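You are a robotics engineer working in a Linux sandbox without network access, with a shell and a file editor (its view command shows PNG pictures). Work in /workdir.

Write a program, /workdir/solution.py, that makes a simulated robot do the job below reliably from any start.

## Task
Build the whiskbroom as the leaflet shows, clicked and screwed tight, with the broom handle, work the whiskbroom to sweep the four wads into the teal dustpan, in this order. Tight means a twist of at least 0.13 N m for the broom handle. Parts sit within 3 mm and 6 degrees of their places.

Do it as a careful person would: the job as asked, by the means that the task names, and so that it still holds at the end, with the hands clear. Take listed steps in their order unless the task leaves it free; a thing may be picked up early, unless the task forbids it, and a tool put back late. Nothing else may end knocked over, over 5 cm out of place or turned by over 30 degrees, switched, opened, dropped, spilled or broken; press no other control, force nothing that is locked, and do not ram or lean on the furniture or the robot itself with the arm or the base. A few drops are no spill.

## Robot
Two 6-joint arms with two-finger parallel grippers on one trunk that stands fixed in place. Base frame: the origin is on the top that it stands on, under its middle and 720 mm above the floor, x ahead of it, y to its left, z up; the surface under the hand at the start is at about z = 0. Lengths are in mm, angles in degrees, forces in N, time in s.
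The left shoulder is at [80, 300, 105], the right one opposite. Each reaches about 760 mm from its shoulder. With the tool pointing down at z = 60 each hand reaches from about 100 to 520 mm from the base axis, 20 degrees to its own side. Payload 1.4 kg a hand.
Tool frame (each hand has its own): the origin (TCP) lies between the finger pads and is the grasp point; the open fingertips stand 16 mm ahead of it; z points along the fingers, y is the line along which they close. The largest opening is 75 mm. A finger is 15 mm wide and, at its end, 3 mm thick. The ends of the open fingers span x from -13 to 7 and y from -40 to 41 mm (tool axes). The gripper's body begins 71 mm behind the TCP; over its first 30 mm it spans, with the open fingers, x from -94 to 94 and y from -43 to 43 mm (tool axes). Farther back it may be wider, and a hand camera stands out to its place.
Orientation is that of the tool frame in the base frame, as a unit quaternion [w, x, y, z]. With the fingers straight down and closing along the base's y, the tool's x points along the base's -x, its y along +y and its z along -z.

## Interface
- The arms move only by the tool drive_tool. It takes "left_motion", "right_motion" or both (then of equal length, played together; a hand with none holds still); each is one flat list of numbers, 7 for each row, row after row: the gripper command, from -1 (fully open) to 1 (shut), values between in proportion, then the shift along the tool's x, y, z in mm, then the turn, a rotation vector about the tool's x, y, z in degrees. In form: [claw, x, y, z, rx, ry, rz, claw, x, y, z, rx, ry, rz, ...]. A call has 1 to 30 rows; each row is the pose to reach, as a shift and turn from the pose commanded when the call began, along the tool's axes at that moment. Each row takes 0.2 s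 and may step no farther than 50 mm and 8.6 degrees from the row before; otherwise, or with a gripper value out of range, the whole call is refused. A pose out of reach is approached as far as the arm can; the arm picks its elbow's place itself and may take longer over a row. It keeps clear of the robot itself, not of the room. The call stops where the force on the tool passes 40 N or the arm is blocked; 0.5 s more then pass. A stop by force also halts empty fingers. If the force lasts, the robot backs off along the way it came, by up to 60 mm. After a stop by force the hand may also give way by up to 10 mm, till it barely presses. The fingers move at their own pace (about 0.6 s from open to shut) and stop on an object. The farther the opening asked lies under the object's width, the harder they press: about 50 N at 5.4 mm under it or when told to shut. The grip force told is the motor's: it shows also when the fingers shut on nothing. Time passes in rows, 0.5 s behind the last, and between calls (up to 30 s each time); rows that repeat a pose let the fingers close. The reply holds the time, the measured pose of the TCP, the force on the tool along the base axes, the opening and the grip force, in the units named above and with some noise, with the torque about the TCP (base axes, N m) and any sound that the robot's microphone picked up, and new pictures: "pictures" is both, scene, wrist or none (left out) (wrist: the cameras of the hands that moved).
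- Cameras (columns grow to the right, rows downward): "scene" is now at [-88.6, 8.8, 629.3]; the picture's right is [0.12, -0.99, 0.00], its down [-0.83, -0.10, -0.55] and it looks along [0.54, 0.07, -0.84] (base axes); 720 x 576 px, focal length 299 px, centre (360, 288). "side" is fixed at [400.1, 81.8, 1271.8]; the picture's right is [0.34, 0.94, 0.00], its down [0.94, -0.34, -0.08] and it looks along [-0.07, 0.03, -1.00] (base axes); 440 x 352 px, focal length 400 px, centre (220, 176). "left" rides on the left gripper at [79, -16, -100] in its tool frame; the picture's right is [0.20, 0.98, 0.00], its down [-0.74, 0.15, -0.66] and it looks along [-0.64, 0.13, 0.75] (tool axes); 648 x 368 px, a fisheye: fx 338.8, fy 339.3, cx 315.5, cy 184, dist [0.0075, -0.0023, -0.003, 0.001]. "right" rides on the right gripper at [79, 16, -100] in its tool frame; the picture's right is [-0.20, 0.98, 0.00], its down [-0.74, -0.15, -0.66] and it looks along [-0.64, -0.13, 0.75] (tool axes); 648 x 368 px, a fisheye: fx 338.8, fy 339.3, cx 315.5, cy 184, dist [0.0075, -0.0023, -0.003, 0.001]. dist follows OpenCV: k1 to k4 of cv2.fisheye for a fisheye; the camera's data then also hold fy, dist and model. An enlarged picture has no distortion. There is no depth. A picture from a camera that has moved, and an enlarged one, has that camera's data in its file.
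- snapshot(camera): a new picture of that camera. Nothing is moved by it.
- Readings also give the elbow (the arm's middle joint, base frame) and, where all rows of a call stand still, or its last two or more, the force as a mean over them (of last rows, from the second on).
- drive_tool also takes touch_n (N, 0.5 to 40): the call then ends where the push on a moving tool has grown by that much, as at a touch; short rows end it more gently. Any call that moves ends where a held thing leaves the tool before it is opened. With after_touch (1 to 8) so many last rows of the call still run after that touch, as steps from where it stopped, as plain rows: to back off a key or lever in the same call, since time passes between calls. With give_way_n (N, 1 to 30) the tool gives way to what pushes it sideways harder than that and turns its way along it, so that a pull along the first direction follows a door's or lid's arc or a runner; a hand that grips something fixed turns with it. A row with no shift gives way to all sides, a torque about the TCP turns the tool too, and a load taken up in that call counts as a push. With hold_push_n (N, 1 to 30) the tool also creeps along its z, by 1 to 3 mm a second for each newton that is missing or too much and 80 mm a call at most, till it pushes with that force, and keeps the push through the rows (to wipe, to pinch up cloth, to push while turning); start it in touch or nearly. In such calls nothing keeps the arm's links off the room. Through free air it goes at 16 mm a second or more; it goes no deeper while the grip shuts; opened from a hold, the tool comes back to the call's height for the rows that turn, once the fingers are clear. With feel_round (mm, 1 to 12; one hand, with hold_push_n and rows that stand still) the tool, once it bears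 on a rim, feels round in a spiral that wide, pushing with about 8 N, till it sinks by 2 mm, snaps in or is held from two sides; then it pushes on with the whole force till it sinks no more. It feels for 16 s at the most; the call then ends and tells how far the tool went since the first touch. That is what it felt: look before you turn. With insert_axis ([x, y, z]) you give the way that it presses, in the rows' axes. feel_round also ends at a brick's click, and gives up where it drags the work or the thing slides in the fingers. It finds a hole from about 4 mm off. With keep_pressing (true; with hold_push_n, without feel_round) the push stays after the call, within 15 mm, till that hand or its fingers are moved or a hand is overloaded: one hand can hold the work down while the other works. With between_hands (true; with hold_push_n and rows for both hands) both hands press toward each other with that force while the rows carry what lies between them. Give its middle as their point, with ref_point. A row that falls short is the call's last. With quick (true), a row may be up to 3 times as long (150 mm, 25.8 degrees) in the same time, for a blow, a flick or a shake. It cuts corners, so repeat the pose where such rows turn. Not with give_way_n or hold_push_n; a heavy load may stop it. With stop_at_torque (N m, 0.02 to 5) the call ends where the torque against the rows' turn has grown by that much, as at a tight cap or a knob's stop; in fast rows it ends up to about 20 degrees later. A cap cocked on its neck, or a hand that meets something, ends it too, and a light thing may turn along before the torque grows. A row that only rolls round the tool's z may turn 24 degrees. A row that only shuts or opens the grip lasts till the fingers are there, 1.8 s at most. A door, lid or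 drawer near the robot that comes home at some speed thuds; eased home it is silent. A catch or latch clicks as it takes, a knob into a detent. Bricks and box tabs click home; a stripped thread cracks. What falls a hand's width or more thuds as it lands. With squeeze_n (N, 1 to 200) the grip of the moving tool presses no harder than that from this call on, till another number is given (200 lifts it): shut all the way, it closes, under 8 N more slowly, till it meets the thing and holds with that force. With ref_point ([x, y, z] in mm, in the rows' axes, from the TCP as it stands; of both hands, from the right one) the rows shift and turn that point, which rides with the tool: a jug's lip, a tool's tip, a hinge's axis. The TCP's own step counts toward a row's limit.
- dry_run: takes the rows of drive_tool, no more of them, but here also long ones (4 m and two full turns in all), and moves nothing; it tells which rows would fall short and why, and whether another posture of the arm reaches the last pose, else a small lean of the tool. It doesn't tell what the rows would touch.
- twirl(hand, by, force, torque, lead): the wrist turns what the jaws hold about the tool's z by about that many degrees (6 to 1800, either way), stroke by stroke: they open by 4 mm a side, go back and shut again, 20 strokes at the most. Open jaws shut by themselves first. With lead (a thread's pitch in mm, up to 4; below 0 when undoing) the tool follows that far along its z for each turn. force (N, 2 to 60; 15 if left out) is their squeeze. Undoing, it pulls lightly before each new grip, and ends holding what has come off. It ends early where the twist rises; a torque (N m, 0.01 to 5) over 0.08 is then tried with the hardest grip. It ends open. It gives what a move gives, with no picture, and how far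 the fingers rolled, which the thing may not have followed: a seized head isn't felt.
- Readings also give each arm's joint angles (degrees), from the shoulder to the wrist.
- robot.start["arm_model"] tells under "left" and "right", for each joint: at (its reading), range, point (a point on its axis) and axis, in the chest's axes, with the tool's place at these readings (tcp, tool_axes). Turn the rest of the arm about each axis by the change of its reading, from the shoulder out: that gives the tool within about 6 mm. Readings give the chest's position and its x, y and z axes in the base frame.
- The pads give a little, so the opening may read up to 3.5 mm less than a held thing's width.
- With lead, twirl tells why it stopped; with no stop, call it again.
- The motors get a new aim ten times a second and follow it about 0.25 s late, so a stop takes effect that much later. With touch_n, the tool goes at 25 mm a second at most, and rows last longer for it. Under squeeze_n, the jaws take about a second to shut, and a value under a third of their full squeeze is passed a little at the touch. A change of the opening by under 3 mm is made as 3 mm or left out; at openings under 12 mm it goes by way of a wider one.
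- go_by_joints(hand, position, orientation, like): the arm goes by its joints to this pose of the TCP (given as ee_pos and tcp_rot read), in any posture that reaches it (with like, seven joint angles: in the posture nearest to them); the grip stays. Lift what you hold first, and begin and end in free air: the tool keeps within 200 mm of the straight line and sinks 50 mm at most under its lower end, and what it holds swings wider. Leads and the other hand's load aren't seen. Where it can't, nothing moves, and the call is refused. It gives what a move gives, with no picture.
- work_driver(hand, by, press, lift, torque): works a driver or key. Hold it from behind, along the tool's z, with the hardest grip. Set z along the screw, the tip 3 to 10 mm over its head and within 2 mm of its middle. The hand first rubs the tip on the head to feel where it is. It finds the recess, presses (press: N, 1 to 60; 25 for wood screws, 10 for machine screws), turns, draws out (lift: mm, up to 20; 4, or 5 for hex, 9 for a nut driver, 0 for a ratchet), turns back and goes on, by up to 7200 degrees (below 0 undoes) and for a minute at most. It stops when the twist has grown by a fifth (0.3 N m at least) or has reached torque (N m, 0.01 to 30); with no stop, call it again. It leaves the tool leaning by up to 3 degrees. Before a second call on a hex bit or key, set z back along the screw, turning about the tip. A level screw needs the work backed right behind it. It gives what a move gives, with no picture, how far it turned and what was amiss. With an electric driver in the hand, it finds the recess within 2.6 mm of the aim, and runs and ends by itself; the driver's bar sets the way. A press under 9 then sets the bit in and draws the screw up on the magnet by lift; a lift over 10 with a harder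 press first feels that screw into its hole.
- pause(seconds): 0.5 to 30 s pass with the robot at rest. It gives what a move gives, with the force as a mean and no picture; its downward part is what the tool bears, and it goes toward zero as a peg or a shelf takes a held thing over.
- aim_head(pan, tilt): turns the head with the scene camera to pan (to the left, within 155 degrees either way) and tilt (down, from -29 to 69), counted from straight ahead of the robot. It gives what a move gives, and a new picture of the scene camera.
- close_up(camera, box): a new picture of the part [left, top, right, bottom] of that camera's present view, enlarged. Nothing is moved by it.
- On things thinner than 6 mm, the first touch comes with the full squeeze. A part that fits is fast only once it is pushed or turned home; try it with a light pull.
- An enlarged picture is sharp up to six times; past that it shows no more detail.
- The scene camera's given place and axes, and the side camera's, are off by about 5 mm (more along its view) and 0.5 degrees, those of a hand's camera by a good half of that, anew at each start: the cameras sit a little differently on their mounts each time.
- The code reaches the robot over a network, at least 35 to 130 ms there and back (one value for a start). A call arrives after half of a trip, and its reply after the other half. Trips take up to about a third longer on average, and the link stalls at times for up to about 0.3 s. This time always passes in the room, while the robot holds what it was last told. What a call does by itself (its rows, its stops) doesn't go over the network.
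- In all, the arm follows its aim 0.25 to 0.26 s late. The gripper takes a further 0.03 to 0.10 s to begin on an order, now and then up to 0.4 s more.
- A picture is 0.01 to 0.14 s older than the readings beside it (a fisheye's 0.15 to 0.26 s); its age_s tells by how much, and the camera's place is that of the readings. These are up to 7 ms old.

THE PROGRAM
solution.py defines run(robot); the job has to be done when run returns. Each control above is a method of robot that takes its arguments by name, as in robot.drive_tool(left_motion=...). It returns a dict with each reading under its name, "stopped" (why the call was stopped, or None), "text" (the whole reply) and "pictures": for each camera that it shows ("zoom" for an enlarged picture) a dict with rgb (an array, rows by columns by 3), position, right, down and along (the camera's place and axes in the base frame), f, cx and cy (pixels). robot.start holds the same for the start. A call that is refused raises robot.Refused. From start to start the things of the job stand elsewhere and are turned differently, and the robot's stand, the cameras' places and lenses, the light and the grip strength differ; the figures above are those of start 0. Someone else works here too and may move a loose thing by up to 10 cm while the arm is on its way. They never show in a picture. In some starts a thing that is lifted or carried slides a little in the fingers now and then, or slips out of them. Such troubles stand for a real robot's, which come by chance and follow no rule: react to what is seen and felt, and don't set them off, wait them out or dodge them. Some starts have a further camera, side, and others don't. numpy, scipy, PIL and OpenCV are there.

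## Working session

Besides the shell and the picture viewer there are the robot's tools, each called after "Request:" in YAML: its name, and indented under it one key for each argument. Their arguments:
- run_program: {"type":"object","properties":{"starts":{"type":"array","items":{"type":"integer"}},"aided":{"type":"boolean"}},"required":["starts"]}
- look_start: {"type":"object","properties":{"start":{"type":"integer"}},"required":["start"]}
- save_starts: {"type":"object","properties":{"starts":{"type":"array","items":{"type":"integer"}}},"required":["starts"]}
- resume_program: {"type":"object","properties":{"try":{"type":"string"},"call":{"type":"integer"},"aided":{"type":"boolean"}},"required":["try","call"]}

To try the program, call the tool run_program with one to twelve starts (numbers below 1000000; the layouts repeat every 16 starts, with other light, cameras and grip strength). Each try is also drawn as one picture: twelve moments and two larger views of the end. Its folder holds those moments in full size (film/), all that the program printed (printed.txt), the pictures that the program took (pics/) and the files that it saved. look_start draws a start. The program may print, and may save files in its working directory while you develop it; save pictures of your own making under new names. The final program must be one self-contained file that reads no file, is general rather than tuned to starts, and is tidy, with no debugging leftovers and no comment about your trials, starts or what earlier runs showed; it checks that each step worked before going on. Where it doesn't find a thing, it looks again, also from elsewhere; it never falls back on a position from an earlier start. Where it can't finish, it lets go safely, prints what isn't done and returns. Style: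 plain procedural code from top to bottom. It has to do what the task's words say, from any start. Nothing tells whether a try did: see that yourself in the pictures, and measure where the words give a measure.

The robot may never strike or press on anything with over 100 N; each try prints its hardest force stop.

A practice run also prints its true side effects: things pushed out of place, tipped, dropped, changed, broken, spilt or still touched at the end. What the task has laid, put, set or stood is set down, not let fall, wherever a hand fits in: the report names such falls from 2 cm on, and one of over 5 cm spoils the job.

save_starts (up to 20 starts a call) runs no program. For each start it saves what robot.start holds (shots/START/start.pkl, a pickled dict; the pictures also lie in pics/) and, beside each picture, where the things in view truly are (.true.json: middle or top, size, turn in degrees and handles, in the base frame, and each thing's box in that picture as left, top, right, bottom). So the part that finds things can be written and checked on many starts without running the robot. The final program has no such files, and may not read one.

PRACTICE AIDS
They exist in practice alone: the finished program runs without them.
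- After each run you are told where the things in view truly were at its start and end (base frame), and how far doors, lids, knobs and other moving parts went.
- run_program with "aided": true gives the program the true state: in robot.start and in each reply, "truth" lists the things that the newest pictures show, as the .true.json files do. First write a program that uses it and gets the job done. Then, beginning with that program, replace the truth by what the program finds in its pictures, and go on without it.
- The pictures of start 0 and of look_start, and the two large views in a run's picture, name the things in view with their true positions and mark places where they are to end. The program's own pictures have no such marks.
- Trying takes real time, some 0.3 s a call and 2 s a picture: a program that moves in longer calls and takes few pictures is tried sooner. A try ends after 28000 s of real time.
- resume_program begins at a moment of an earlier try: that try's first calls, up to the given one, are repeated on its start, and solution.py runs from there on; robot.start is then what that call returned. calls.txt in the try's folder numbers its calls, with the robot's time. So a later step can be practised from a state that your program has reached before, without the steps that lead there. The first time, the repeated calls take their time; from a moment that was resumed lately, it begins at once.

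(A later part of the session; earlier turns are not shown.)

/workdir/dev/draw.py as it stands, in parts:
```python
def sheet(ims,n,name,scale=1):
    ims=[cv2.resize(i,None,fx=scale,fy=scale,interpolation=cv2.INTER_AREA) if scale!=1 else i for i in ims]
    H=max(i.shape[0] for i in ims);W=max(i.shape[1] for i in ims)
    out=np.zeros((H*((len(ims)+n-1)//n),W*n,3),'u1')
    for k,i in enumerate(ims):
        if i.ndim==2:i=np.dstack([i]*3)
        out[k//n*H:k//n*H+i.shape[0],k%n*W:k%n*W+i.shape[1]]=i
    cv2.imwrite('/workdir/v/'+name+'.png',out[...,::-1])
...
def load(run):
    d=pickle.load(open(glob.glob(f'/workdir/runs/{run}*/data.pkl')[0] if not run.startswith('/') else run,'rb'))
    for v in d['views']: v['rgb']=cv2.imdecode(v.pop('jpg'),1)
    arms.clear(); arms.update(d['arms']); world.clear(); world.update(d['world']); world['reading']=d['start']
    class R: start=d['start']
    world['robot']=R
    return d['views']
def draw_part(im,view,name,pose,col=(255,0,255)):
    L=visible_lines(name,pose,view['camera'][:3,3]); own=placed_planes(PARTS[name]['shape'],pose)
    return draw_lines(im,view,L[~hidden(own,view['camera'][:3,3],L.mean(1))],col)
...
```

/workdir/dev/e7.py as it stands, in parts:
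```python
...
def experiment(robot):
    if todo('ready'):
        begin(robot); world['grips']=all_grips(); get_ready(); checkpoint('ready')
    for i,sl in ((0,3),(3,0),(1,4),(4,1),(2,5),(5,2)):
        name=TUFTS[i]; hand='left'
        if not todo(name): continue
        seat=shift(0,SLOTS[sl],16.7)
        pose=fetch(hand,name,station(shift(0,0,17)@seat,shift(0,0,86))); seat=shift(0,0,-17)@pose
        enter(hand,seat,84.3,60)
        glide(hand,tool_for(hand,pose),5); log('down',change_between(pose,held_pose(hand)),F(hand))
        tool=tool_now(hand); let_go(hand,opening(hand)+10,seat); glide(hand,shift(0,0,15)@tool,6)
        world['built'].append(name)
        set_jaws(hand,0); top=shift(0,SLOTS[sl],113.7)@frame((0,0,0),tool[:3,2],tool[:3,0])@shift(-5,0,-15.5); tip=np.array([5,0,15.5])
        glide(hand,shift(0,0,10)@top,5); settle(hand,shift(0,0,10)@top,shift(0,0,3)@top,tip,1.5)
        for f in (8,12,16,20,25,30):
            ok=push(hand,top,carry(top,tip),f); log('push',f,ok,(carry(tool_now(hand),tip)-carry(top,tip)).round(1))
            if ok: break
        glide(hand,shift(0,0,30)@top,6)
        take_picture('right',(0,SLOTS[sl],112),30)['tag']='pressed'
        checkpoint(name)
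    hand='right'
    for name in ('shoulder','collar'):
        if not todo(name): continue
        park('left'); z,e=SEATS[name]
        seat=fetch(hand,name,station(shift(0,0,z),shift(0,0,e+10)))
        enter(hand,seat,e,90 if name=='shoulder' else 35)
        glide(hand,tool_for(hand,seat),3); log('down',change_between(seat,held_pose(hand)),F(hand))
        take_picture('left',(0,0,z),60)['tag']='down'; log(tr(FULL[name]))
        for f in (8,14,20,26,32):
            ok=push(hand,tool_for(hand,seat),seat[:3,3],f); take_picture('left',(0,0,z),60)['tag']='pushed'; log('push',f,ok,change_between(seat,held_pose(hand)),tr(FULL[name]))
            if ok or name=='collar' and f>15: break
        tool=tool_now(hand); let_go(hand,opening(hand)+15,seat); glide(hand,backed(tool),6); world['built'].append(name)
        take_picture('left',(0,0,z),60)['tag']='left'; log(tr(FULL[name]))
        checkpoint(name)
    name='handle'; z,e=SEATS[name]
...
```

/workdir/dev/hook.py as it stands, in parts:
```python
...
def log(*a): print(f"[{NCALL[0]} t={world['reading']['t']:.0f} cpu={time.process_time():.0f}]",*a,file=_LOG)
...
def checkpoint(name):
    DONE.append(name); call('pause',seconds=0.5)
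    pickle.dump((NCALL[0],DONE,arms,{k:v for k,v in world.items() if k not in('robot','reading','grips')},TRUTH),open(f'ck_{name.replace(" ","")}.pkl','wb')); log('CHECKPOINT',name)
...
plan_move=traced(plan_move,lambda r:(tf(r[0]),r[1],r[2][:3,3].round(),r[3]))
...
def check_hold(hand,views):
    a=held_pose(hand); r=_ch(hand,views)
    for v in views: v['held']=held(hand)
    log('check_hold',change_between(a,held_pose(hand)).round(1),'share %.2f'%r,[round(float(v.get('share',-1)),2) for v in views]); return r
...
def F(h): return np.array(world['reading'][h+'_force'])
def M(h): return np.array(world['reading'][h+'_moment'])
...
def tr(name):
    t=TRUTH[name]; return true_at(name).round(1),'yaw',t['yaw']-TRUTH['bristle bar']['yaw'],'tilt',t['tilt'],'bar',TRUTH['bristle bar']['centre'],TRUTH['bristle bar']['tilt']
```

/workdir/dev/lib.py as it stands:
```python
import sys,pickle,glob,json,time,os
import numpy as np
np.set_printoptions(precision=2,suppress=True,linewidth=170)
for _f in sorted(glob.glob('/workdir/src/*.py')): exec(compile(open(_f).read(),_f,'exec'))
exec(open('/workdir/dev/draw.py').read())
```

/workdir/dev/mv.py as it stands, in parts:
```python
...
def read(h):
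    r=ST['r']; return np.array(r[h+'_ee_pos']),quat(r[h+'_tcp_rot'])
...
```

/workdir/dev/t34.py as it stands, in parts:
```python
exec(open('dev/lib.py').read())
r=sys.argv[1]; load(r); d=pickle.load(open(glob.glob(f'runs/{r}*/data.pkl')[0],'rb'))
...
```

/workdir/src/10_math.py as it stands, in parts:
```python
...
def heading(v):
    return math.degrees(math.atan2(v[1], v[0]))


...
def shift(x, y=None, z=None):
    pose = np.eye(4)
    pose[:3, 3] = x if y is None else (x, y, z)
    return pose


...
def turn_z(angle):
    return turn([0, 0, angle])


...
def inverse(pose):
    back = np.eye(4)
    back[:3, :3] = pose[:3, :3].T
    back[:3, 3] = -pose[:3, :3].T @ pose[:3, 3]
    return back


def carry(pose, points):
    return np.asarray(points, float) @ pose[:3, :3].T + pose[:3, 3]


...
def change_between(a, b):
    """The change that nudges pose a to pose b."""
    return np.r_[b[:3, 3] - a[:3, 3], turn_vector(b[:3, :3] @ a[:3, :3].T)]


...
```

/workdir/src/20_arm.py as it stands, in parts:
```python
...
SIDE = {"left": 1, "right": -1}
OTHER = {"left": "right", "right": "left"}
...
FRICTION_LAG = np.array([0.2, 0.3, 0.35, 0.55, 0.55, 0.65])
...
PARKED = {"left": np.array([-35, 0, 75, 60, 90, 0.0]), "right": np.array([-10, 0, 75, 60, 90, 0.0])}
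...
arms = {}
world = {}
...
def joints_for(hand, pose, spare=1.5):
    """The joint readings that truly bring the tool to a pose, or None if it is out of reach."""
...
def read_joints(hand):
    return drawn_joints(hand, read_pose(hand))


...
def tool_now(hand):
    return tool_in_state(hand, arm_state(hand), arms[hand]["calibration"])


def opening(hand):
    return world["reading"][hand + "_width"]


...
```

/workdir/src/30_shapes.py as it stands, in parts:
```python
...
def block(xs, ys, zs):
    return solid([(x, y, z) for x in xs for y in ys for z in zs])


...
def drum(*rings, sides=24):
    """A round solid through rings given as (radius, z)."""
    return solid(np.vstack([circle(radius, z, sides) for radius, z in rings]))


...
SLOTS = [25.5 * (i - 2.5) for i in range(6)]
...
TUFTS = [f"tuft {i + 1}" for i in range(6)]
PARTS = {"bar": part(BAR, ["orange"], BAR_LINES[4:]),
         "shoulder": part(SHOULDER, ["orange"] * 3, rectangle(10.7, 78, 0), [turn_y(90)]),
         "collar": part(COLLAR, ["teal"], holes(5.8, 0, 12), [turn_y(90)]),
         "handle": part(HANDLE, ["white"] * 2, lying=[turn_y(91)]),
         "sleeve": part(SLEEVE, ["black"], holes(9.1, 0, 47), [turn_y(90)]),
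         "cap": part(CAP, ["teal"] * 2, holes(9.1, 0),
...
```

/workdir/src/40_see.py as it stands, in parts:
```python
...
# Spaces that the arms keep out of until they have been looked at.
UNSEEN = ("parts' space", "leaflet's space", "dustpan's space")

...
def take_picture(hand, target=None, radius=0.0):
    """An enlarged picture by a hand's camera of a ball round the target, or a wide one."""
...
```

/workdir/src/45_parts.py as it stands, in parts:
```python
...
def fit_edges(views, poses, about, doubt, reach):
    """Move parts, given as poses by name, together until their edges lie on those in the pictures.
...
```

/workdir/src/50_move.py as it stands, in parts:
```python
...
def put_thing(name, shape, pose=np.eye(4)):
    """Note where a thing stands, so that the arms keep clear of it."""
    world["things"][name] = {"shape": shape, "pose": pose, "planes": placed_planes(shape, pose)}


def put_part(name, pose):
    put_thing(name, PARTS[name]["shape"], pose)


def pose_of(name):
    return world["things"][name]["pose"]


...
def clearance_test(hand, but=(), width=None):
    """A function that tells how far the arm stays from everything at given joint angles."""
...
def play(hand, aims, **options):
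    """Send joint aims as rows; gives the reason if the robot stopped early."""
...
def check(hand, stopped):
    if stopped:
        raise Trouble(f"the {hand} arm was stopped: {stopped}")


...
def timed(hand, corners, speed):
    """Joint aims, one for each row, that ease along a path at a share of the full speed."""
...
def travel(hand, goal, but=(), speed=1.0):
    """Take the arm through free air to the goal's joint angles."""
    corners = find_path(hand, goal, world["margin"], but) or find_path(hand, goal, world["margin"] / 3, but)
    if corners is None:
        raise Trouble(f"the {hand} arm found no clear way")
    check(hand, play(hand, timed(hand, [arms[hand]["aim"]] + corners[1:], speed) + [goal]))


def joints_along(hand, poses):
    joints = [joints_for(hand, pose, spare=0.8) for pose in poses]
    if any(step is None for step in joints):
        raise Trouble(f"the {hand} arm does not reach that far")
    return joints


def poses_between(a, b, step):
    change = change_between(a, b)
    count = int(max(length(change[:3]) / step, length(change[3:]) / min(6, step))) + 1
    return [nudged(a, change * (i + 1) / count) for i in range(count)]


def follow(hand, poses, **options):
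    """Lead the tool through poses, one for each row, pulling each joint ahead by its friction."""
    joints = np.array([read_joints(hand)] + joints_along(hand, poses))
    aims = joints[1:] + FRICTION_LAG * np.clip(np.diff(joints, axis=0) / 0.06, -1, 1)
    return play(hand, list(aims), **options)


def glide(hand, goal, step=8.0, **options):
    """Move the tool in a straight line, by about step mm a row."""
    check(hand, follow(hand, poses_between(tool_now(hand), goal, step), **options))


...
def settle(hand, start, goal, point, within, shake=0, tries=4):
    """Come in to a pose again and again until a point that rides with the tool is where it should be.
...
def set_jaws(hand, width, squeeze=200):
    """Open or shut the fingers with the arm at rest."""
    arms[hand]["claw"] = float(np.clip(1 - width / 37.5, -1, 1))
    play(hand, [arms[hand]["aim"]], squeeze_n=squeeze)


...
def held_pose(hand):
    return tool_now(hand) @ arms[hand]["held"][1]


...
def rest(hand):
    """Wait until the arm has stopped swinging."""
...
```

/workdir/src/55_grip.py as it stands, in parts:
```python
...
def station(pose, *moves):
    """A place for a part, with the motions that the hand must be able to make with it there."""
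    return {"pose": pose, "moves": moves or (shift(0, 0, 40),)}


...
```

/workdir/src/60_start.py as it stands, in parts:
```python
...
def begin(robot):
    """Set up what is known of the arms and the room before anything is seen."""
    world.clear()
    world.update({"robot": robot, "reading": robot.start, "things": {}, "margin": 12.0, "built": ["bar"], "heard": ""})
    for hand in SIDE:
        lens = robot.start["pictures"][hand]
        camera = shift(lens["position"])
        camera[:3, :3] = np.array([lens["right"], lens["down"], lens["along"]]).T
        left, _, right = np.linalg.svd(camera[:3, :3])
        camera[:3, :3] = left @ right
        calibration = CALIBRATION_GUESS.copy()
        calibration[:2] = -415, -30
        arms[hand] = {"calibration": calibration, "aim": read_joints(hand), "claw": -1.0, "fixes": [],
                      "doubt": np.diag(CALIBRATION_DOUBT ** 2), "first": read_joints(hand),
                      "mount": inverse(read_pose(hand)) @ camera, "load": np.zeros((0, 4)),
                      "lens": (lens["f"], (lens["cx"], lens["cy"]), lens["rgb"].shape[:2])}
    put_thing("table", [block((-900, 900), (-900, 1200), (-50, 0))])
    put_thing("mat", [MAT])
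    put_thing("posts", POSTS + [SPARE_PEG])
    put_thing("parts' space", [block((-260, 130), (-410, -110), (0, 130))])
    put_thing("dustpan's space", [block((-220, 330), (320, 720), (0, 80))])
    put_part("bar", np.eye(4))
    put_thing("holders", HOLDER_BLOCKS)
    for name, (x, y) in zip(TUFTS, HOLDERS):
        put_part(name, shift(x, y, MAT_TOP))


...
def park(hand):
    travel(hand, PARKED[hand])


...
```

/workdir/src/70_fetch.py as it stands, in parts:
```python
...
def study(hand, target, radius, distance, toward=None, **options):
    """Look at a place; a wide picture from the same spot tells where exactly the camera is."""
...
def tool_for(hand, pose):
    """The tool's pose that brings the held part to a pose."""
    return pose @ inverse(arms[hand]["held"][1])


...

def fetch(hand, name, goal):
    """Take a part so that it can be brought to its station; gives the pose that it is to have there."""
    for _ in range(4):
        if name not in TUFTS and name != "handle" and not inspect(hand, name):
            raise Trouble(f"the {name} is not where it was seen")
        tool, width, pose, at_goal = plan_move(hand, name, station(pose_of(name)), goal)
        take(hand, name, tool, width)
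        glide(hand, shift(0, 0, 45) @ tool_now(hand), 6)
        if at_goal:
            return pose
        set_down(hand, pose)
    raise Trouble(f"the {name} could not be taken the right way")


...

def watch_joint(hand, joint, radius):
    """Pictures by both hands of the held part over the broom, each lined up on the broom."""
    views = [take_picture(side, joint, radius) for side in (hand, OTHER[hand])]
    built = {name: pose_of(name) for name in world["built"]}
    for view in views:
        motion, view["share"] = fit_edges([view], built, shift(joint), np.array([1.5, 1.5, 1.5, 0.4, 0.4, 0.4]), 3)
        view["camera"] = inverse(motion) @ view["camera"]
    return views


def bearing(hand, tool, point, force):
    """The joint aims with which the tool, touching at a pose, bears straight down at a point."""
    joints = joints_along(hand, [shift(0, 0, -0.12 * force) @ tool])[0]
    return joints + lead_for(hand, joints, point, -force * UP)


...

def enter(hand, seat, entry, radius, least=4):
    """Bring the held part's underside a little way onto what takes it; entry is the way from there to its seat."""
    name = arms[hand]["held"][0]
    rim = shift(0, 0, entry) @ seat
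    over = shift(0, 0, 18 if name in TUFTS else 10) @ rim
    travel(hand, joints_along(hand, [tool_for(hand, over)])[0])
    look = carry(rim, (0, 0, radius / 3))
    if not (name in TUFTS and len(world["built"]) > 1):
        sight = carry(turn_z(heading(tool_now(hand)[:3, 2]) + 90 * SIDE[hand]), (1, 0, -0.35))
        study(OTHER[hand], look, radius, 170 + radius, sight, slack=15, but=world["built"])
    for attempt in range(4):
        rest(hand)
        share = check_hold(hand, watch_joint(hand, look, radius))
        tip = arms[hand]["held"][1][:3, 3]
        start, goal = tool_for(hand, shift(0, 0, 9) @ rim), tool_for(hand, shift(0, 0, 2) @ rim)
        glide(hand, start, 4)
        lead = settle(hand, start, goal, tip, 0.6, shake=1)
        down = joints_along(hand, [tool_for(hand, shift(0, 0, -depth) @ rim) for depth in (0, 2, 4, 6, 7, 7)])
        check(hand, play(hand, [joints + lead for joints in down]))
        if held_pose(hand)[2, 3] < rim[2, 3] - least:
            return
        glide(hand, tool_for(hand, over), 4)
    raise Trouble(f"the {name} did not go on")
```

```bash
cd /workdir; python3 - <<'E'
def sub(f,a,b):
    s=open(f).read(); assert a in s,(f,a); open(f,'w').write(s.replace(a,b,1))
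sub('src/70_fetch.py','''    if not (name in TUFTS and len(world["built"]) > 1):
        sight = carry(turn_z(heading(tool_now(hand)[:3, 2]) + 90 * SIDE[hand]), (1, 0, -0.35))
        study(OTHER[hand], look, radius, 170 + radius, sight, slack=15, but=world["built"])
''','''    if not arms[OTHER[hand]]["watching"]:
        post_watcher(hand, look, radius)
''')
sub('src/70_fetch.py','''def watch_joint(''','''def post_watcher(hand, joint, radius):
    """Bring the other hand's camera to where it sees the work from the side and is out of the way."""
    tuft = arms[hand]["held"][0] in TUFTS
    put_thing("work space", [block((-250, 60), (-140, 140), (0, 330)) if tuft else drum((60, 0), (60, 330))])
    sight = carry(turn_z(heading(tool_now(hand)[:3, 2]) + 90 * SIDE[hand]), (1, 0, -0.35))
    try:
        study(OTHER[hand], joint, radius, 260 if tuft else 210, sight, slack=15, but=world["built"])
    finally:
        del world["things"]["work space"]
    arms[OTHER[hand]]["watching"] = True


def watch_joint(''')
sub('src/40_see.py','''"dustpan's space")''','''"dustpan's space", "work space")''')
sub('src/50_move.py','''    check(hand, play(hand, timed(hand, [arms[hand]["aim"]] + corners''','''    arms[hand]["watching"] = False
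    check(hand, play(hand, timed(hand, [arms[hand]["aim"]] + corners''')
sub('dev/e7.py',"for f in (8,12,16,20,25,30):","for f in (10,13,16,20,25,30):")
sub('dev/e7.py',"    for i,sl in ((0,3)","    for h in SIDE: arms[h]['watching']=False\n    park('right')\n    for i,sl in ((0,3)")
E
./mk e7 018 tuft1
```

```text
resume at call 87
```

Request:
resume_program:
  try: "018_start1"
  call: 87
  aided: true

```text
start 1: the program ran to its end; ended at 302 s after 93 calls; force stops 0; side effects: none; picture: runs/019_start1/film.png
truly, at the start (base frame, mm): bristle bar middle [392.0, 36.0, 95.0], turned -89.0 degrees; broom collar middle [246.0, -154.0, 15.0], turned -104.0 degrees; grip sleeve middle [458.0, -228.0, 24.0], turned -178.0 degrees; bristle tuft middle [348.0, 311.0, 58.0], turned -89.0 degrees; bristle tuft middle [349.0, 251.0, 58.0], turned -89.0 degrees; bristle tuft middle [350.0, 191.0, 58.0], turned -89.0 degrees; bristle tuft middle [238.0, 309.0, 58.0], turned -89.0 degrees; bristle tuft middle [239.0, 249.0, 58.0], turned -89.0 degrees; bristle tuft middle [240.0, 189.0, 58.0], turned -89.0 degrees; broom shoulder middle [381.0, -177.0, 47.0], turned -89.0 degrees; broom handle middle [300.0, -155.0, 67.0], turned -89.0 degrees; hanging cap middle [253.0, -307.0, 13.0], turned -16.0 degrees; teal dustpan middle [514.0, 498.0, 32.0], turned -180.0 degrees; orange tissue wad middle [340.0, 446.0, 13.0], turned 157.0 degrees; red tissue wad middle [263.0, 437.0, 13.0], turned 15.0 degrees; small yellow t-shirt middle [606.0, 229.0, 32.0], its own corners (two of the hem, then the upper outer ends) [[527.0, 225.0, 1.0], [599.0, 233.0, 1.0], [655.0, 131.0, 1.0], [551.0, 306.0, 1.0]], the middle of its top edge [690.0, 206.0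, 5.0], 21% lying open
truly, at the end (base frame, mm): bristle bar middle [393.0, 36.0, 95.0], turned -89.0 degrees; broom collar middle [246.0, -154.0, 15.0], turned -104.0 degrees; grip sleeve middle [458.0, -228.0, 24.0], turned -178.0 degrees; bristle tuft middle [348.0, 310.0, 58.0], turned -89.0 degrees; bristle tuft middle [393.0, -3.0, 65.0], turned -89.0 degrees; bristle tuft middle [394.0, -28.0, 65.0], turned -89.0 degrees; bristle tuft middle [238.0, 309.0, 58.0], turned -89.0 degrees; bristle tuft middle [392.0, 74.0, 65.0], turned -89.0 degrees; bristle tuft middle [392.0, 48.0, 65.0], turned -89.0 degrees; broom shoulder middle [381.0, -177.0, 47.0], turned -89.0 degrees; broom handle middle [300.0, -155.0, 67.0], turned -89.0 degrees; hanging cap middle [253.0, -307.0, 13.0], turned -16.0 degrees; teal dustpan middle [514.0, 498.0, 32.0], turned -180.0 degrees; grey project board middle [302.0, 35.0, 49.0], turned -89.0 degrees; whiskbroom leaflet middle [595.0, -146.0, 133.0], turned -89.0 degrees; small yellow t-shirt middle [606.0, 229.0, 32.0], its own corners (two of the hem, then the upper outer ends) [[527.0, 225.0, 1.0], [599.0, 233.0, 1.0], [655.0, 131.0, 1.0], [551.0, 306.0, 1.0]], the middle of its top edge [690.0, 206.0, 5.0], 21% lying open
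ERROR
```

```bash
cd /workdir; ./lg 019 60 | grep -v "^ \|CHECK\|HEARD"
```

```text
[88 t=161] plan_move left tuft 4 ('h0 l42 lo', (24.4), ([-0., -64., 34.]), True)
[95 t=171] settle 2 [-0.3 0.2 -0.8] [-0.1 0.1 -0.2]
[96 t=172] take left tuft 4 [23.7, 74.9]
[105 t=185] check_hold [1.2 -0.9 -1.1 -0.3 0.9 0.7] share 0.66 [0.65, 0.93]
[108 t=191] settle 2 [-0.1 -0. -0.3] [-0. 0. 0.2]
[110 t=196] down [0.59 2.4 -2.7 0.22 0.05 0.6 ] [1. -2.3 -1. ]
[115 t=202] settle 1 [0.6 0.6 -0.7] [0.1 -0. 0.3]
[116 t=205] push 10 False [1.4 0.4 2.3]
[117 t=208] push 13 True [0.7 -0. 1.4]
[120 t=211] plan_move left tuft 2 ('h0 l30 lo', (24.4), ([0., 38., 34.]), True)
[127 t=221] settle 2 [0.2 0.8 -0.1] [-0. 0.2 0.2]
[128 t=222] take left tuft 2 [23.4, 74.9]
[134 t=229] check_hold [1.1 -0.5 -1.5 -0.1 0.1 0.9] share 0.83 [0.65, 0.76]
[138 t=238] settle 3 [0.1 0.3 0.3] [-0.1 -0.1 -0.1]
[140 t=243] down [-0.23 3.03 -2.13 0.41 0.05 0.16] [4.1 -2.8 2.2]
[146 t=250] settle 2 [-0.3 0.6 -0.4] [-0.2 0.1 -0. ]
[147 t=253] push 10 True [-0.2 1. 1.2]
[150 t=256] plan_move left tuft 5 ('h0 l42 lo', (24.4), ([-0., -38., 34.]), True)
[158 t=267] settle 3 [0.3 0.2 0.2] [-0.1 0.1 0.1]
[159 t=268] take left tuft 5 [23.4, 74.9]
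[164 t=274] check_hold [1.6 -0.9 -0.9 0. 0.1 1.1] share 0.67 [0.67, 0.68]
[167 t=280] settle 2 [0.2 0.2 -0.9] [0.1 -0.2 0.2]
[169 t=285] down [0.21 1.82 -2.68 0.13 -0.02 0.36] [2.7 -3.3 3.3]
[175 t=292] settle 2 [0.8 -1.1 0.7] [-0.1 -0.1 0. ]
[176 t=296] push 10 False [1.9 0.1 2.2]
[177 t=299] push 13 True [1.2 -0.3 1.5]
[180 t=302] Traceback (most recent call last):
<run_path>.Trouble: the left hand found no way to take the tuft 3
```

```bash
cd /workdir; python3 - <<'E'
def sub(f,a,b):
    s=open(f).read(); assert a in s,(f,a); open(f,'w').write(s.replace(a,b,1))
sub('src/70_fetch.py','''        down = joints_along(hand, [tool_for(hand, shift(0, 0, -depth) @ rim) for depth in (0, 2, 4, 6, 7, 7)])
        check(hand, play(hand, [joints + lead for joints in down]))
        if held_pose(hand)[2, 3] < rim[2, 3] - least:
            return
''','''        lower(hand, shift(0, 0, 2) @ rim, 9, lead, 2)
        if held_pose(hand)[2, 3] < rim[2, 3] - least:
            return lead
''')
sub('src/70_fetch.py','''def enter(''','''def lower(hand, pose, way, lead, step):
    """Take the held part straight down from a pose, with the joints' lead that brought it there."""
    depths = np.r_[np.linspace(0, way, int(way / step) + 2)[1:], way]
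    down = joints_along(hand, [tool_for(hand, shift(0, 0, -depth) @ pose) for depth in depths])
    check(hand, play(hand, [joints + lead for joints in down]))


def enter(''')
sub('src/70_fetch.py','''def fetch(''','''def choose_hand(name, goal):
    """The nearer hand if it finds a way to bring a part to its station, else the other one."""
    hand = "left" if pose_of(name)[1, 3] > 0 else "right"
    if name not in TUFTS or not arms[OTHER[hand]]["watching"]:
        park(OTHER[hand])
    try:
        plan_move(hand, name, station(pose_of(name)), goal)
    except Trouble:
        park(hand)
        return OTHER[hand]
    return hand


def fetch(''')
sub('src/60_start.py','''    travel(hand, PARKED[hand])
''','''    if np.abs(arms[hand]["aim"] - PARKED[hand]).max() > 1:
        travel(hand, PARKED[hand])
''')
sub('src/60_start.py','"fixes": [],','"fixes": [], "watching": False,')
s=open('dev/e7.py').read()
s=s.replace("    for h in SIDE: arms[h]['watching']=False\n    park('right')\n","").replace("(2,5),(5,2)","(5,2),(2,5)")
s=s.replace("""        pose=fetch(hand,name,station(shift(0,0,17)@seat,shift(0,0,86))); seat=shift(0,0,-17)@pose
        enter(hand,seat,84.3,60)
        glide(hand,tool_for(hand,pose),5);""","""        goal=station(shift(0,0,18)@seat,shift(0,0,85)); hand=choose_hand(name,goal)
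        pose=fetch(hand,name,goal); seat=shift(0,0,-18)@pose
        lead=enter(hand,seat,84.3,60)
        lower(hand,shift(0,0,77.3)@seat,59.3,lead,5);""").replace("for f in (10,13,16,20,25,30):","for f in (17,25,30):").replace("take_picture('right',(0,SLOTS","take_picture(OTHER[hand],(0,SLOTS")
s=s.replace("""        enter(hand,seat,e,90 if name=='shoulder' else 35)
        glide(hand,tool_for(hand,seat),3);""","""        lead=enter(hand,seat,e,90 if name=='shoulder' else 35)
        lower(hand,shift(0,0,e-7)@seat,e-7,lead,3);""")
open('dev/e7.py','w').write(s)
E
./mk e7 019 tuft5
```

```text
resume at call 180
```

Request:
resume_program:
  try: "019_start1"
  call: 180
  aided: true

```text
start 1: the program ran to its end; ended at 618 s after 191 calls; force stops 0; side effects: none; picture: runs/020_start1/film.png
truly, at the start (base frame, mm): bristle bar middle [392.0, 36.0, 95.0], turned -89.0 degrees; broom collar middle [246.0, -154.0, 15.0], turned -104.0 degrees; grip sleeve middle [458.0, -228.0, 24.0], turned -178.0 degrees; bristle tuft middle [348.0, 311.0, 58.0], turned -89.0 degrees; bristle tuft middle [349.0, 251.0, 58.0], turned -89.0 degrees; bristle tuft middle [350.0, 191.0, 58.0], turned -89.0 degrees; bristle tuft middle [238.0, 309.0, 58.0], turned -89.0 degrees; bristle tuft middle [239.0, 249.0, 58.0], turned -89.0 degrees; bristle tuft middle [240.0, 189.0, 58.0], turned -89.0 degrees; broom shoulder middle [381.0, -177.0, 47.0], turned -89.0 degrees; broom handle middle [300.0, -155.0, 67.0], turned -89.0 degrees; hanging cap middle [253.0, -307.0, 13.0], turned -16.0 degrees; teal dustpan middle [514.0, 498.0, 32.0], turned -180.0 degrees; orange tissue wad middle [340.0, 446.0, 13.0], turned 157.0 degrees; red tissue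 wad middle [263.0, 437.0, 13.0], turned 15.0 degrees; small yellow t-shirt middle [606.0, 229.0, 32.0], its own corners (two of the hem, then the upper outer ends) [[527.0, 225.0, 1.0], [599.0, 233.0, 1.0], [655.0, 131.0, 1.0], [551.0, 306.0, 1.0]], the middle of its top edge [690.0, 206.0, 5.0], 21% lying open
truly, at the end (base frame, mm): bristle bar middle [393.0, 37.0, 95.0], turned -89.0 degrees; broom collar middle [393.0, 37.0, 161.0], turned -62.0 degrees; grip sleeve middle [458.0, -228.0, 24.0], turned -178.0 degrees; bristle tuft middle [393.0, 24.0, 65.0], turned -89.0 degrees; bristle tuft middle [393.0, -1.0, 65.0], turned -89.0 degrees; bristle tuft middle [394.0, -27.0, 65.0], turned -89.0 degrees; bristle tuft middle [392.0, 101.0, 65.0], turned -89.0 degrees; bristle tuft middle [392.0, 75.0, 65.0], turned -89.0 degrees; bristle tuft middle [392.0, 50.0, 65.0], turned -89.0 degrees; broom shoulder middle [393.0, 37.0, 139.0], turned -89.0 degrees; broom handle middle [391.0, 37.0, 235.0], turned -29.0 degrees; hanging cap middle [253.0, -307.0, 13.0], turned -16.0 degrees; teal dustpan middle [514.0, 498.0, 32.0], turned -180.0 degrees; grey project board middle [302.0, 35.0, 49.0], turned -89.0 degrees; whiskbroom leaflet middle [595.0, -146.0, 133.0], turned -89.0 degrees; small yellow t-shirt middle [606.0, 229.0, 32.0], its own corners (two of the hem, then the upper outer ends) [[527.0, 225.0, 1.0], [599.0, 233.0, 1.0], [655.0, 131.0, 1.0], [551.0, 306.0, 1.0]], the middle of its top edge [690.0, 206.0, 5.0], 21% lying open
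```

```bash
cd /workdir; ./lg 020 70 | grep -v "^ \|CHECK\|TEXT"
```

```text
[180 t=302] plan_move left tuft 6 ('h0 l39 lo', (24.4), ([0., -13., 35.]), True)
[180 t=302] plan_move left tuft 6 ('h0 l39 lo', (24.4), ([0., -13., 35.]), True)
[189 t=315] settle 3 [-0. -0.1 -0.1] [0. 0.3 -0. ]
[190 t=316] take left tuft 6 [23.4, 74.9]
[196 t=324] check_hold [0.5 0.8 -1.2 0.4 0.3 1.3] share 0.77 [0.64, 0.79]
[200 t=332] settle 3 [-0.3 0. 0.3] [0.1 0. 0.2]
[202 t=337] down [-0.23 0.4 -0.28 0.14 0.04 0.06] [2.6 -3.8 0.8]
[208 t=345] settle 2 [0.2 0.3 0.2] [0. 0.1 0.2]
[209 t=348] HEARD snap
[209 t=348] push 17 True [0.1 0.6 1.2]
[213 t=355] plan_move right tuft 3 ('h90 l51 lo', (18.0), ([0., 64., 35.]), True)
[219 t=365] settle 1 [-0.1 -0.9 -0.2] [-0.1 -0. -0.1]
[220 t=366] take right tuft 3 [0.0, 17.0]
[229 t=378] check_hold [-0.5 1.2 -0.4 -0.3 0. -0.6] share 0.41 [0.78, 0.7]
[232 t=384] settle 2 [-0.4 0.1 0.2] [-0.1 -0.1 -0.1]
[238 t=390] check_hold [-0.7 -1. 0.4 -0.2 0.7 -0.4] share 0.51 [0.8, 0.59]
[243 t=400] settle 4 [-0.2 0. -0.2] [0. -0.1 -0.2]
[245 t=406] down [0.83 0.26 -1.33 -0.08 -0.47 0.15] [5.1 2.6 1. ]
[250 t=412] settle 1 [0.2 -1. -1.1] [0. 0.3 -0.3]
[251 t=415] HEARD snap
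[251 t=415] push 17 True [2.1 0.9 0.7]
[263 t=435] best_pose shoulder (([-14.8, -213. , 9.7]), 'tilt', 0, 'yaw', 0, (0.65))
[263 t=435] plan_move right shoulder ('h90 l33 lo', np.int64(30), ([0., -0., 101.]), True)
[271 t=452] settle 2 [0.1 0.4 -0. ] [0.2 0.5 -0.1]
[272 t=453] take right shoulder [0.0, 28.5]
[281 t=467] check_hold [-0.8 0.2 -0.4 -0. 0.3 0.4] share 0.62 [0.0, 0.66]
[286 t=478] settle 4 [0.5 -0.6 0.7] [0.1 0.2 -0.1]
[288 t=481] down [0.19 0.63 2. 0.21 0.12 -0.05] [5.7 4.3 5.3]
[289 t=481] (([0., 0., 140.]), 'yaw', 0.0, 'tilt', 0, 'bar', [393.0, 37.0, 95.0], 0)
[291 t=484] push 8 False [-0.24 1.39 2.15 0.36 0.02 -0.01] (([0., 0., 141.]), 'yaw', 0.0, 'tilt', 0, 'bar', [393.0, 37.0, 95.0], 0)
[293 t=487] push 14 False [0.08 0.74 1.67 0.63 -0.1 0. ] (([0., 0., 141.]), 'yaw', 0.0, 'tilt', 0, 'bar', [393.0, 37.0, 95.0], 0)
[294 t=490] HEARD snap
[295 t=490] push 20 True [-0.76 0.18 0.56 0.29 0.33 -0.17] (([0., 0., 139.]), 'yaw', -1.0, 'tilt', 0, 'bar', [392.0, 36.0, 95.0], 0)
[298 t=494] (([0., 0., 139.]), 'yaw', -1.0, 'tilt', 0, 'bar', [392.0, 36.0, 95.0], 0)
[308 t=513] best_pose collar (([-149.1, -188. , 8.7]), 'tilt', 0, 'yaw', -157, (0.88))
[308 t=513] plan_move right collar ('h3 l33 lo', np.int64(29), ([0., 0., 154.]), True)
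[316 t=529] settle 2 [0.4 -1. -1.1] [-0.1 0.2 -0.2]
[317 t=530] take right collar [0.0, 25.9]
[326 t=545] check_hold [1. 0.1 -0.1 -0.2 0.4 -0.1] share 0.87 [0.7, 0.49]
[331 t=556] settle 4 [0.3 -0.8 -0.9] [-0. 0.2 -0.2]
[333 t=560] down [1.01 -1.17 1.48 0.26 -0.14 -0.19] [3.1 3.3 5.1]
[334 t=560] (([0., 0., 161.]), 'yaw', 26.0, 'tilt', 1, 'bar', [392.0, 36.0, 95.0], 0)
[336 t=563] push 8 False [0.14 -0.2 0.82 0.24 -0.17 0.06] (([0., 1., 161.]), 'yaw', 26.0, 'tilt', 1, 'bar', [392.0, 36.0, 95.0], 0)
[338 t=566] push 14 False [0.66 0.54 1.93 0.52 -0.44 -0.02] (([0., 1., 162.]), 'yaw', 26.0, 'tilt', 1, 'bar', [392.0, 36.0, 95.0], 0)
[340 t=570] push 20 False [-0.06 0.44 1.02 0.32 -0.25 -0.06] (([0., 1., 161.]), 'yaw', 26.0, 'tilt', 1, 'bar', [392.0, 36.0, 95.0], 0)
[343 t=573] (([0., 1., 161.]), 'yaw', 26.0, 'tilt', 0, 'bar', [392.0, 36.0, 95.0], 0)
[345 t=579] plan_move right handle ('h30 l48 lo', np.int64(21), ([0., -0., 166.]), True)
[353 t=591] settle 3 [-0.4 0.2 0. ] [0.2 0.1 -0.1]
[354 t=592] take right handle [0.0, 19.8]
[364 t=606] check_hold [1.1 -2.5 -1.2 -0.5 -0.4 -0.1] share 0.95 [0.58, 0.54]
[368 t=614] settle 3 [0.3 -0.1 -0.9] [0.2 0.1 -0. ]
[369 t=616] down [-0.8 2.22 10.53 1.43 -0.2 0.46] [3. 0.1 9. ]
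[370 t=616] (([-2., 0., 235.]), 'yaw', 60.0, 'tilt', 2, 'bar', [393.0, 37.0, 95.0], 0)
```

View /workdir/runs/020_start1/film.png

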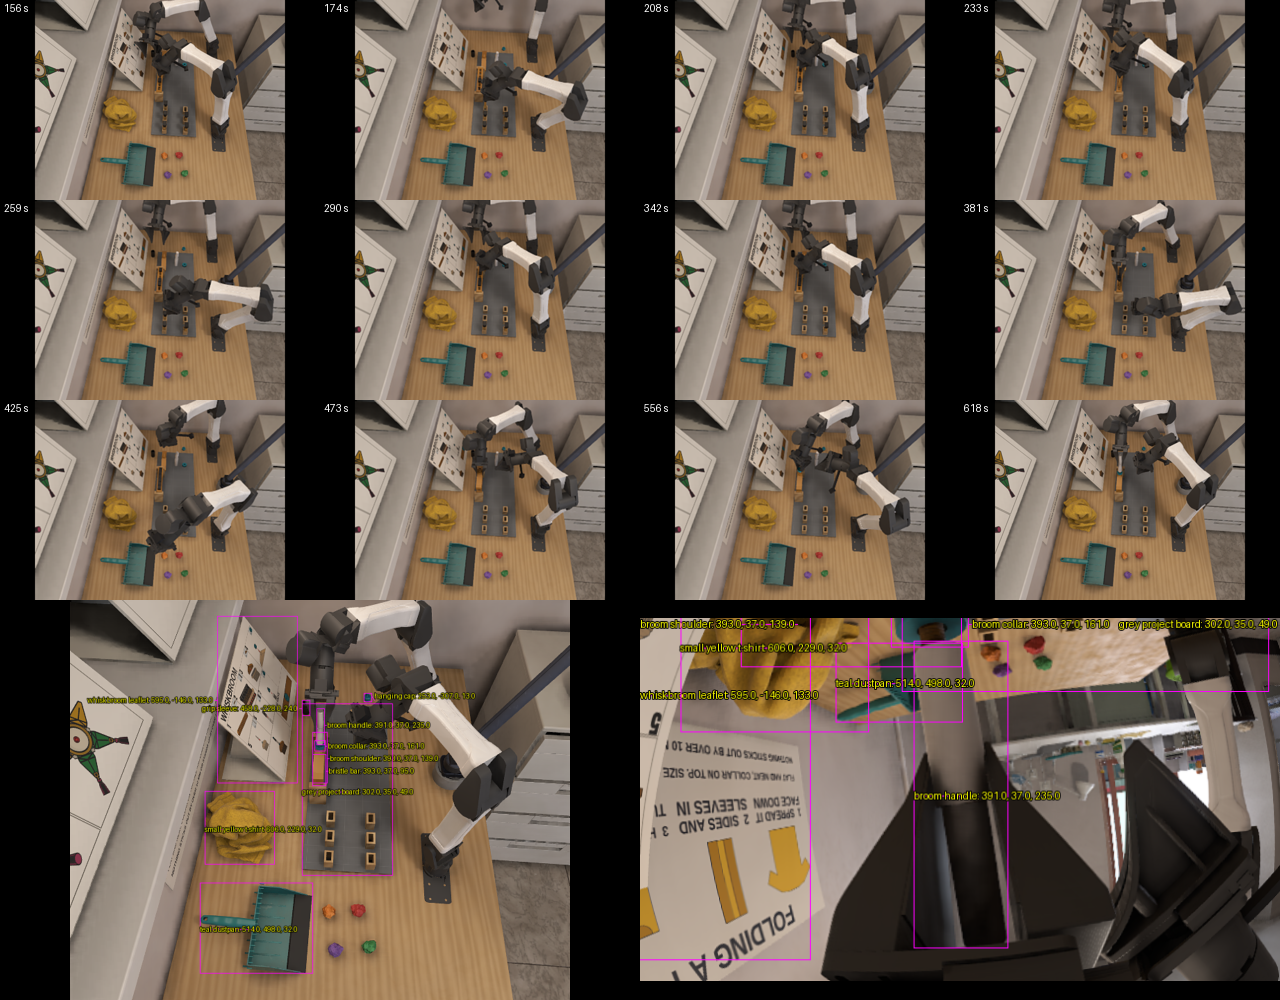

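```bash
cd /workdir; cat > dev/sv.py <<'E'
# sv RUN first-call last-call [scale] [cols] [raw]: views with overlays
exec(open('dev/lib.py').read())
V=load(sys.argv[1]); a,b=int(sys.argv[2]),int(sys.argv[3]); ims=[]
for v in V:
    if a<=v['n']<=b and (v['f']>480 or 'wide' in sys.argv):
        im=v['rgb'].copy()
        if 'raw' not in sys.argv:
            for n,p in v['things'].items():
                if n in PARTS: draw_part(im,v,n,p,(0,255,0))
            if 'held' in v: draw_part(im,v,*v['held'])
        cv2.putText(im,f"{v['n']} {v['hand']} {v.get('tag','')}",(5,25),0,.8,(255,255,0),2); ims.append(im)
sheet(ims,int(sys.argv[5]) if len(sys.argv)>5 else 3,'a',float(sys.argv[4]) if len(sys.argv)>4 else .6); print(len(ims))
E
python3 dev/sv.py 020 360 372 .7 3
```

```text
4
```

View /workdir/v/a.png

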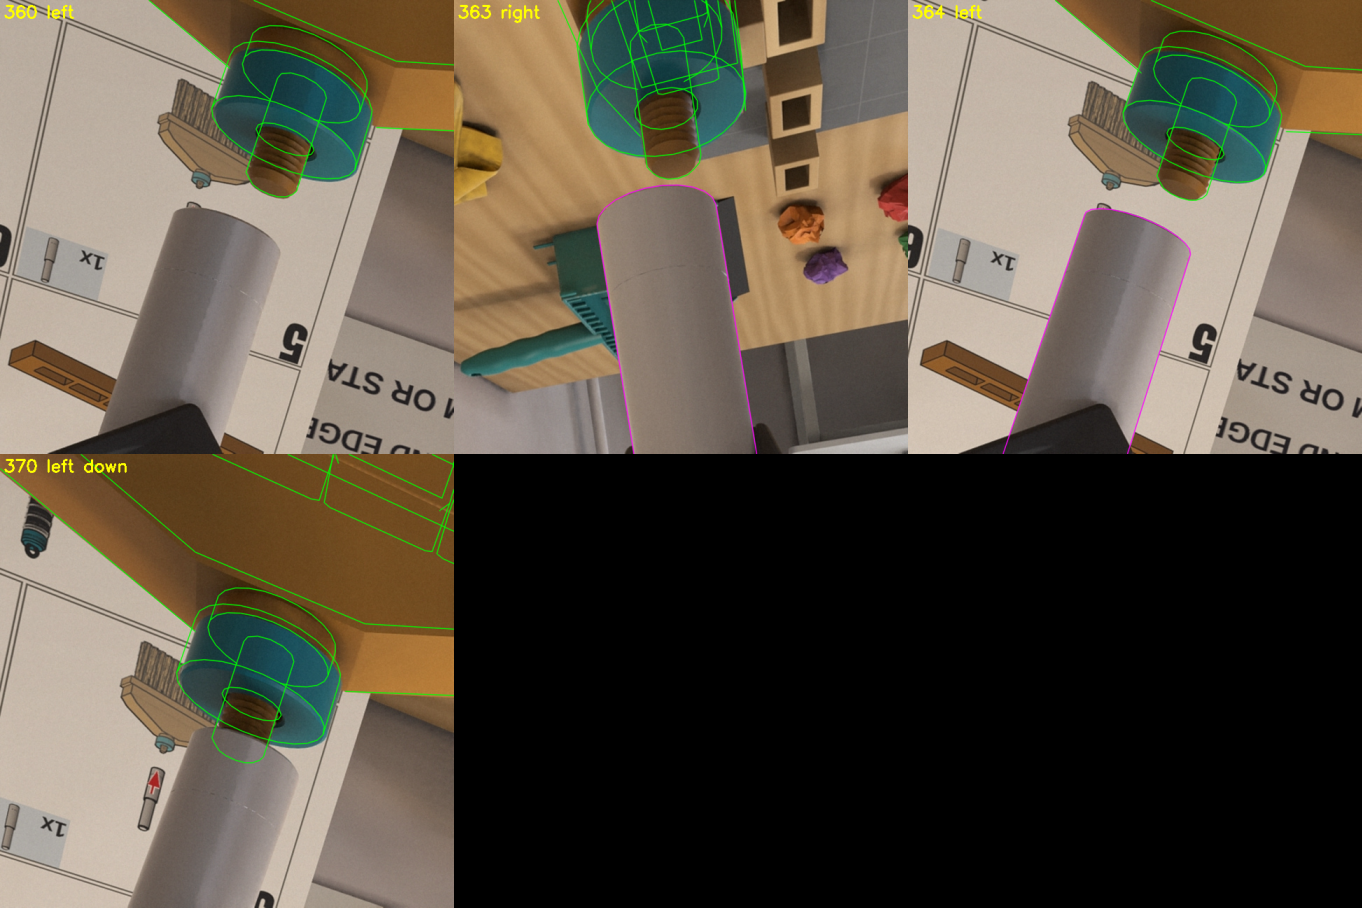

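```bash
cd /workdir; python3 - <<'E'
def sub(f,a,b):
    s=open(f).read(); assert a in s,(f,a); open(f,'w').write(s.replace(a,b,1))
sub('src/50_move.py','''def follow(hand, poses, **options):
    """Lead the tool through poses, one for each row, pulling each joint ahead by its friction."""
    joints = np.array([read_joints(hand)] + joints_along(hand, poses))
    aims = joints[1:] + FRICTION_LAG * np.clip(np.diff(joints, axis=0) / 0.06, -1, 1)
    return play(hand, list(aims), **options)
''','''def follow(hand, poses, leads=0):
    """Lead the tool through poses, one for each row, pulling each joint ahead by its friction."""
    joints = np.array([read_joints(hand)] + joints_along(hand, poses))
    aims = joints[1:] + FRICTION_LAG * np.clip(np.diff(joints, axis=0) / 0.06, -1, 1) + leads
    check(hand, play(hand, list(aims)))
''')
sub('src/50_move.py','''def glide(hand, goal, step=8.0, **options):''','''def glide(hand, goal, step=8.0):''')
sub('src/50_move.py','''    check(hand, follow(hand, poses_between(tool_now(hand), goal, step), **options))''','''    follow(hand, poses_between(tool_now(hand), goal, step))''')
E
cat > dev/e9.py <<'E'
def height(hand,z):
    v=take_picture(hand,(0,0,175),28); v['tag']='h'
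    built={n:pose_of(n) for n in ('shoulder',)}
    put_part('handle',shift(0,0,z))
    m,s1=fit_edges([v],{n:pose_of(n) for n in ('shoulder','collar')},shift(0,0,170),np.array([1.5,1.5,1.5,.4,.4,.4]),3); v['camera']=inverse(m)@v['camera']
    v['hands'].pop('handle',0)
    m,s=fit_edges([v],{'handle':shift(0,0,z)},shift(0,0,z),np.array([.2,.2,3,1,1,.01]),3); world['things'].pop('handle')
    v['held']=('handle',m@shift(0,0,z)); log('height',(m@shift(0,0,z))[:3,3],'%.2f %.2f'%(s1,s),tr('broom handle')); return (m@shift(0,0,z))[2,3]
def experiment(robot):
    hand='right'; seat=world['seat']; rim=shift(0,0,11)@seat
    glide(hand,tool_for(hand,shift(0,0,10)@rim),3)
    rest(hand); check_hold(hand,watch_joint(hand,np.array([0,0,190.]),40)); park('left')
    tip=arms[hand]['held'][1][:3,3]
    lead=settle(hand,tool_for(hand,shift(0,0,9)@rim),tool_for(hand,shift(0,0,2)@rim),tip,.6,shake=1)
    lower(hand,shift(0,0,2)@rim,4,lead,1); log(change_between(rim,held_pose(hand)),F(hand))
    z=height(hand,176.5); G=inverse(rim)@tool_for(hand,rim)
    ok=[a for a in range(-130,50,5) if (j:=joints_for(hand,turn_z(a)@rim@G,3)) is not None and clearance_test(hand,('shoulder','collar'),35)(j)>8]; log('range',ok[0],ok[-1]); world['range']=ok[0],ok[-1]; world['G']=G
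    a0=0
    for k in range(7):
        A=np.arange(a0,ok[0]-1,-5.); base=shift(0,0,z-rim[2,3])@rim@G
        poses=[shift(0,0,(a-a0)*1.5/360)@turn_z(a)@base for a in A]
        leads=np.array([bearing(hand,p,np.array([0,0,z]),5)-joints_for(hand,p) for p in poses])
        follow(hand,poses[:1]*2+poses+poses[-1:],np.vstack([leads[:1]*.5,leads[:1],leads,leads[-1:]])); log('stroke',A[0],A[-1],change_between(poses[-1],tool_now(hand)),F(hand),M(hand))
        z=height(hand,z-.4)
        if k==0:
            play(hand,[read_joints(hand)]); checkpoint('first')
            del arms[hand]['held']; arms[hand]['load']=np.zeros((0,4))
        play(hand,[read_joints(hand)]); set_jaws(hand,33)
        a0=min(ok[-1],30); base=shift(0,0,z-rim[2,3])@rim@G
        follow(hand,[turn_z(a)@base for a in np.linspace(ok[0],a0,int((a0-ok[0])/7)+1)]+[turn_z(a0)@base]); log('back',change_between(turn_z(a0)@base,tool_now(hand)))
        z=height(hand,z)
        set_jaws(hand,0,20); log('width',opening(hand),world['reading']['right_grasp_force'])
    world['z']=z; checkpoint('seven')
E
./mk e9 020 entered
```

```text
resume at call 371
```

Request:
resume_program:
  try: "020_start1"
  call: 371
  aided: true

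```text
start 1: the program ran to its end; ended at 737 s after 62 calls; force stops 0; side effects: none; picture: runs/021_start1/film.png
truly, at the start (base frame, mm): bristle bar middle [392.0, 36.0, 95.0], turned -89.0 degrees; broom collar middle [246.0, -154.0, 15.0], turned -104.0 degrees; grip sleeve middle [458.0, -228.0, 24.0], turned -178.0 degrees; bristle tuft middle [348.0, 311.0, 58.0], turned -89.0 degrees; bristle tuft middle [349.0, 251.0, 58.0], turned -89.0 degrees; bristle tuft middle [350.0, 191.0, 58.0], turned -89.0 degrees; bristle tuft middle [238.0, 309.0, 58.0], turned -89.0 degrees; bristle tuft middle [239.0, 249.0, 58.0], turned -89.0 degrees; bristle tuft middle [240.0, 189.0, 58.0], turned -89.0 degrees; broom shoulder middle [381.0, -177.0, 47.0], turned -89.0 degrees; broom handle middle [300.0, -155.0, 67.0], turned -89.0 degrees; hanging cap middle [253.0, -307.0, 13.0], turned -16.0 degrees; teal dustpan middle [514.0, 498.0, 32.0], turned -180.0 degrees; orange tissue wad middle [340.0, 446.0, 13.0], turned 157.0 degrees; red tissue wad middle [263.0, 437.0, 13.0], turned 15.0 degrees; small yellow t-shirt middle [606.0, 229.0, 32.0], its own corners (two of the hem, then the upper outer ends) [[527.0, 225.0, 1.0], [599.0, 233.0, 1.0], [655.0, 131.0, 1.0], [551.0, 306.0, 1.0]], the middle of its top edge [690.0, 206.0, 5.0], 21% lying open
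truly, at the end (base frame, mm): bristle bar middle [393.0, 37.0, 95.0], turned -89.0 degrees; broom collar middle [392.0, 37.0, 161.0], turned -63.0 degrees; grip sleeve middle [458.0, -228.0, 24.0], turned -178.0 degrees; bristle tuft middle [393.0, 24.0, 65.0], turned -89.0 degrees; bristle tuft middle [393.0, -1.0, 65.0], turned -89.0 degrees; bristle tuft middle [394.0, -27.0, 65.0], turned -89.0 degrees; bristle tuft middle [392.0, 101.0, 65.0], turned -89.0 degrees; bristle tuft middle [392.0, 75.0, 65.0], turned -89.0 degrees; bristle tuft middle [392.0, 50.0, 65.0], turned -89.0 degrees; broom shoulder middle [393.0, 37.0, 139.0], turned -90.0 degrees; broom handle middle [529.0, 121.0, 11.0], turned 110.0 degrees; hanging cap middle [253.0, -307.0, 13.0], turned -16.0 degrees; teal dustpan middle [514.0, 498.0, 32.0], turned -180.0 degrees; grey project board middle [302.0, 35.0, 49.0], turned -89.0 degrees; purple tissue wad middle [316.0, 536.0, 14.0], turned 20.0 degrees; orange tissue wad middle [340.0, 446.0, 13.0], turned 157.0 degrees
```

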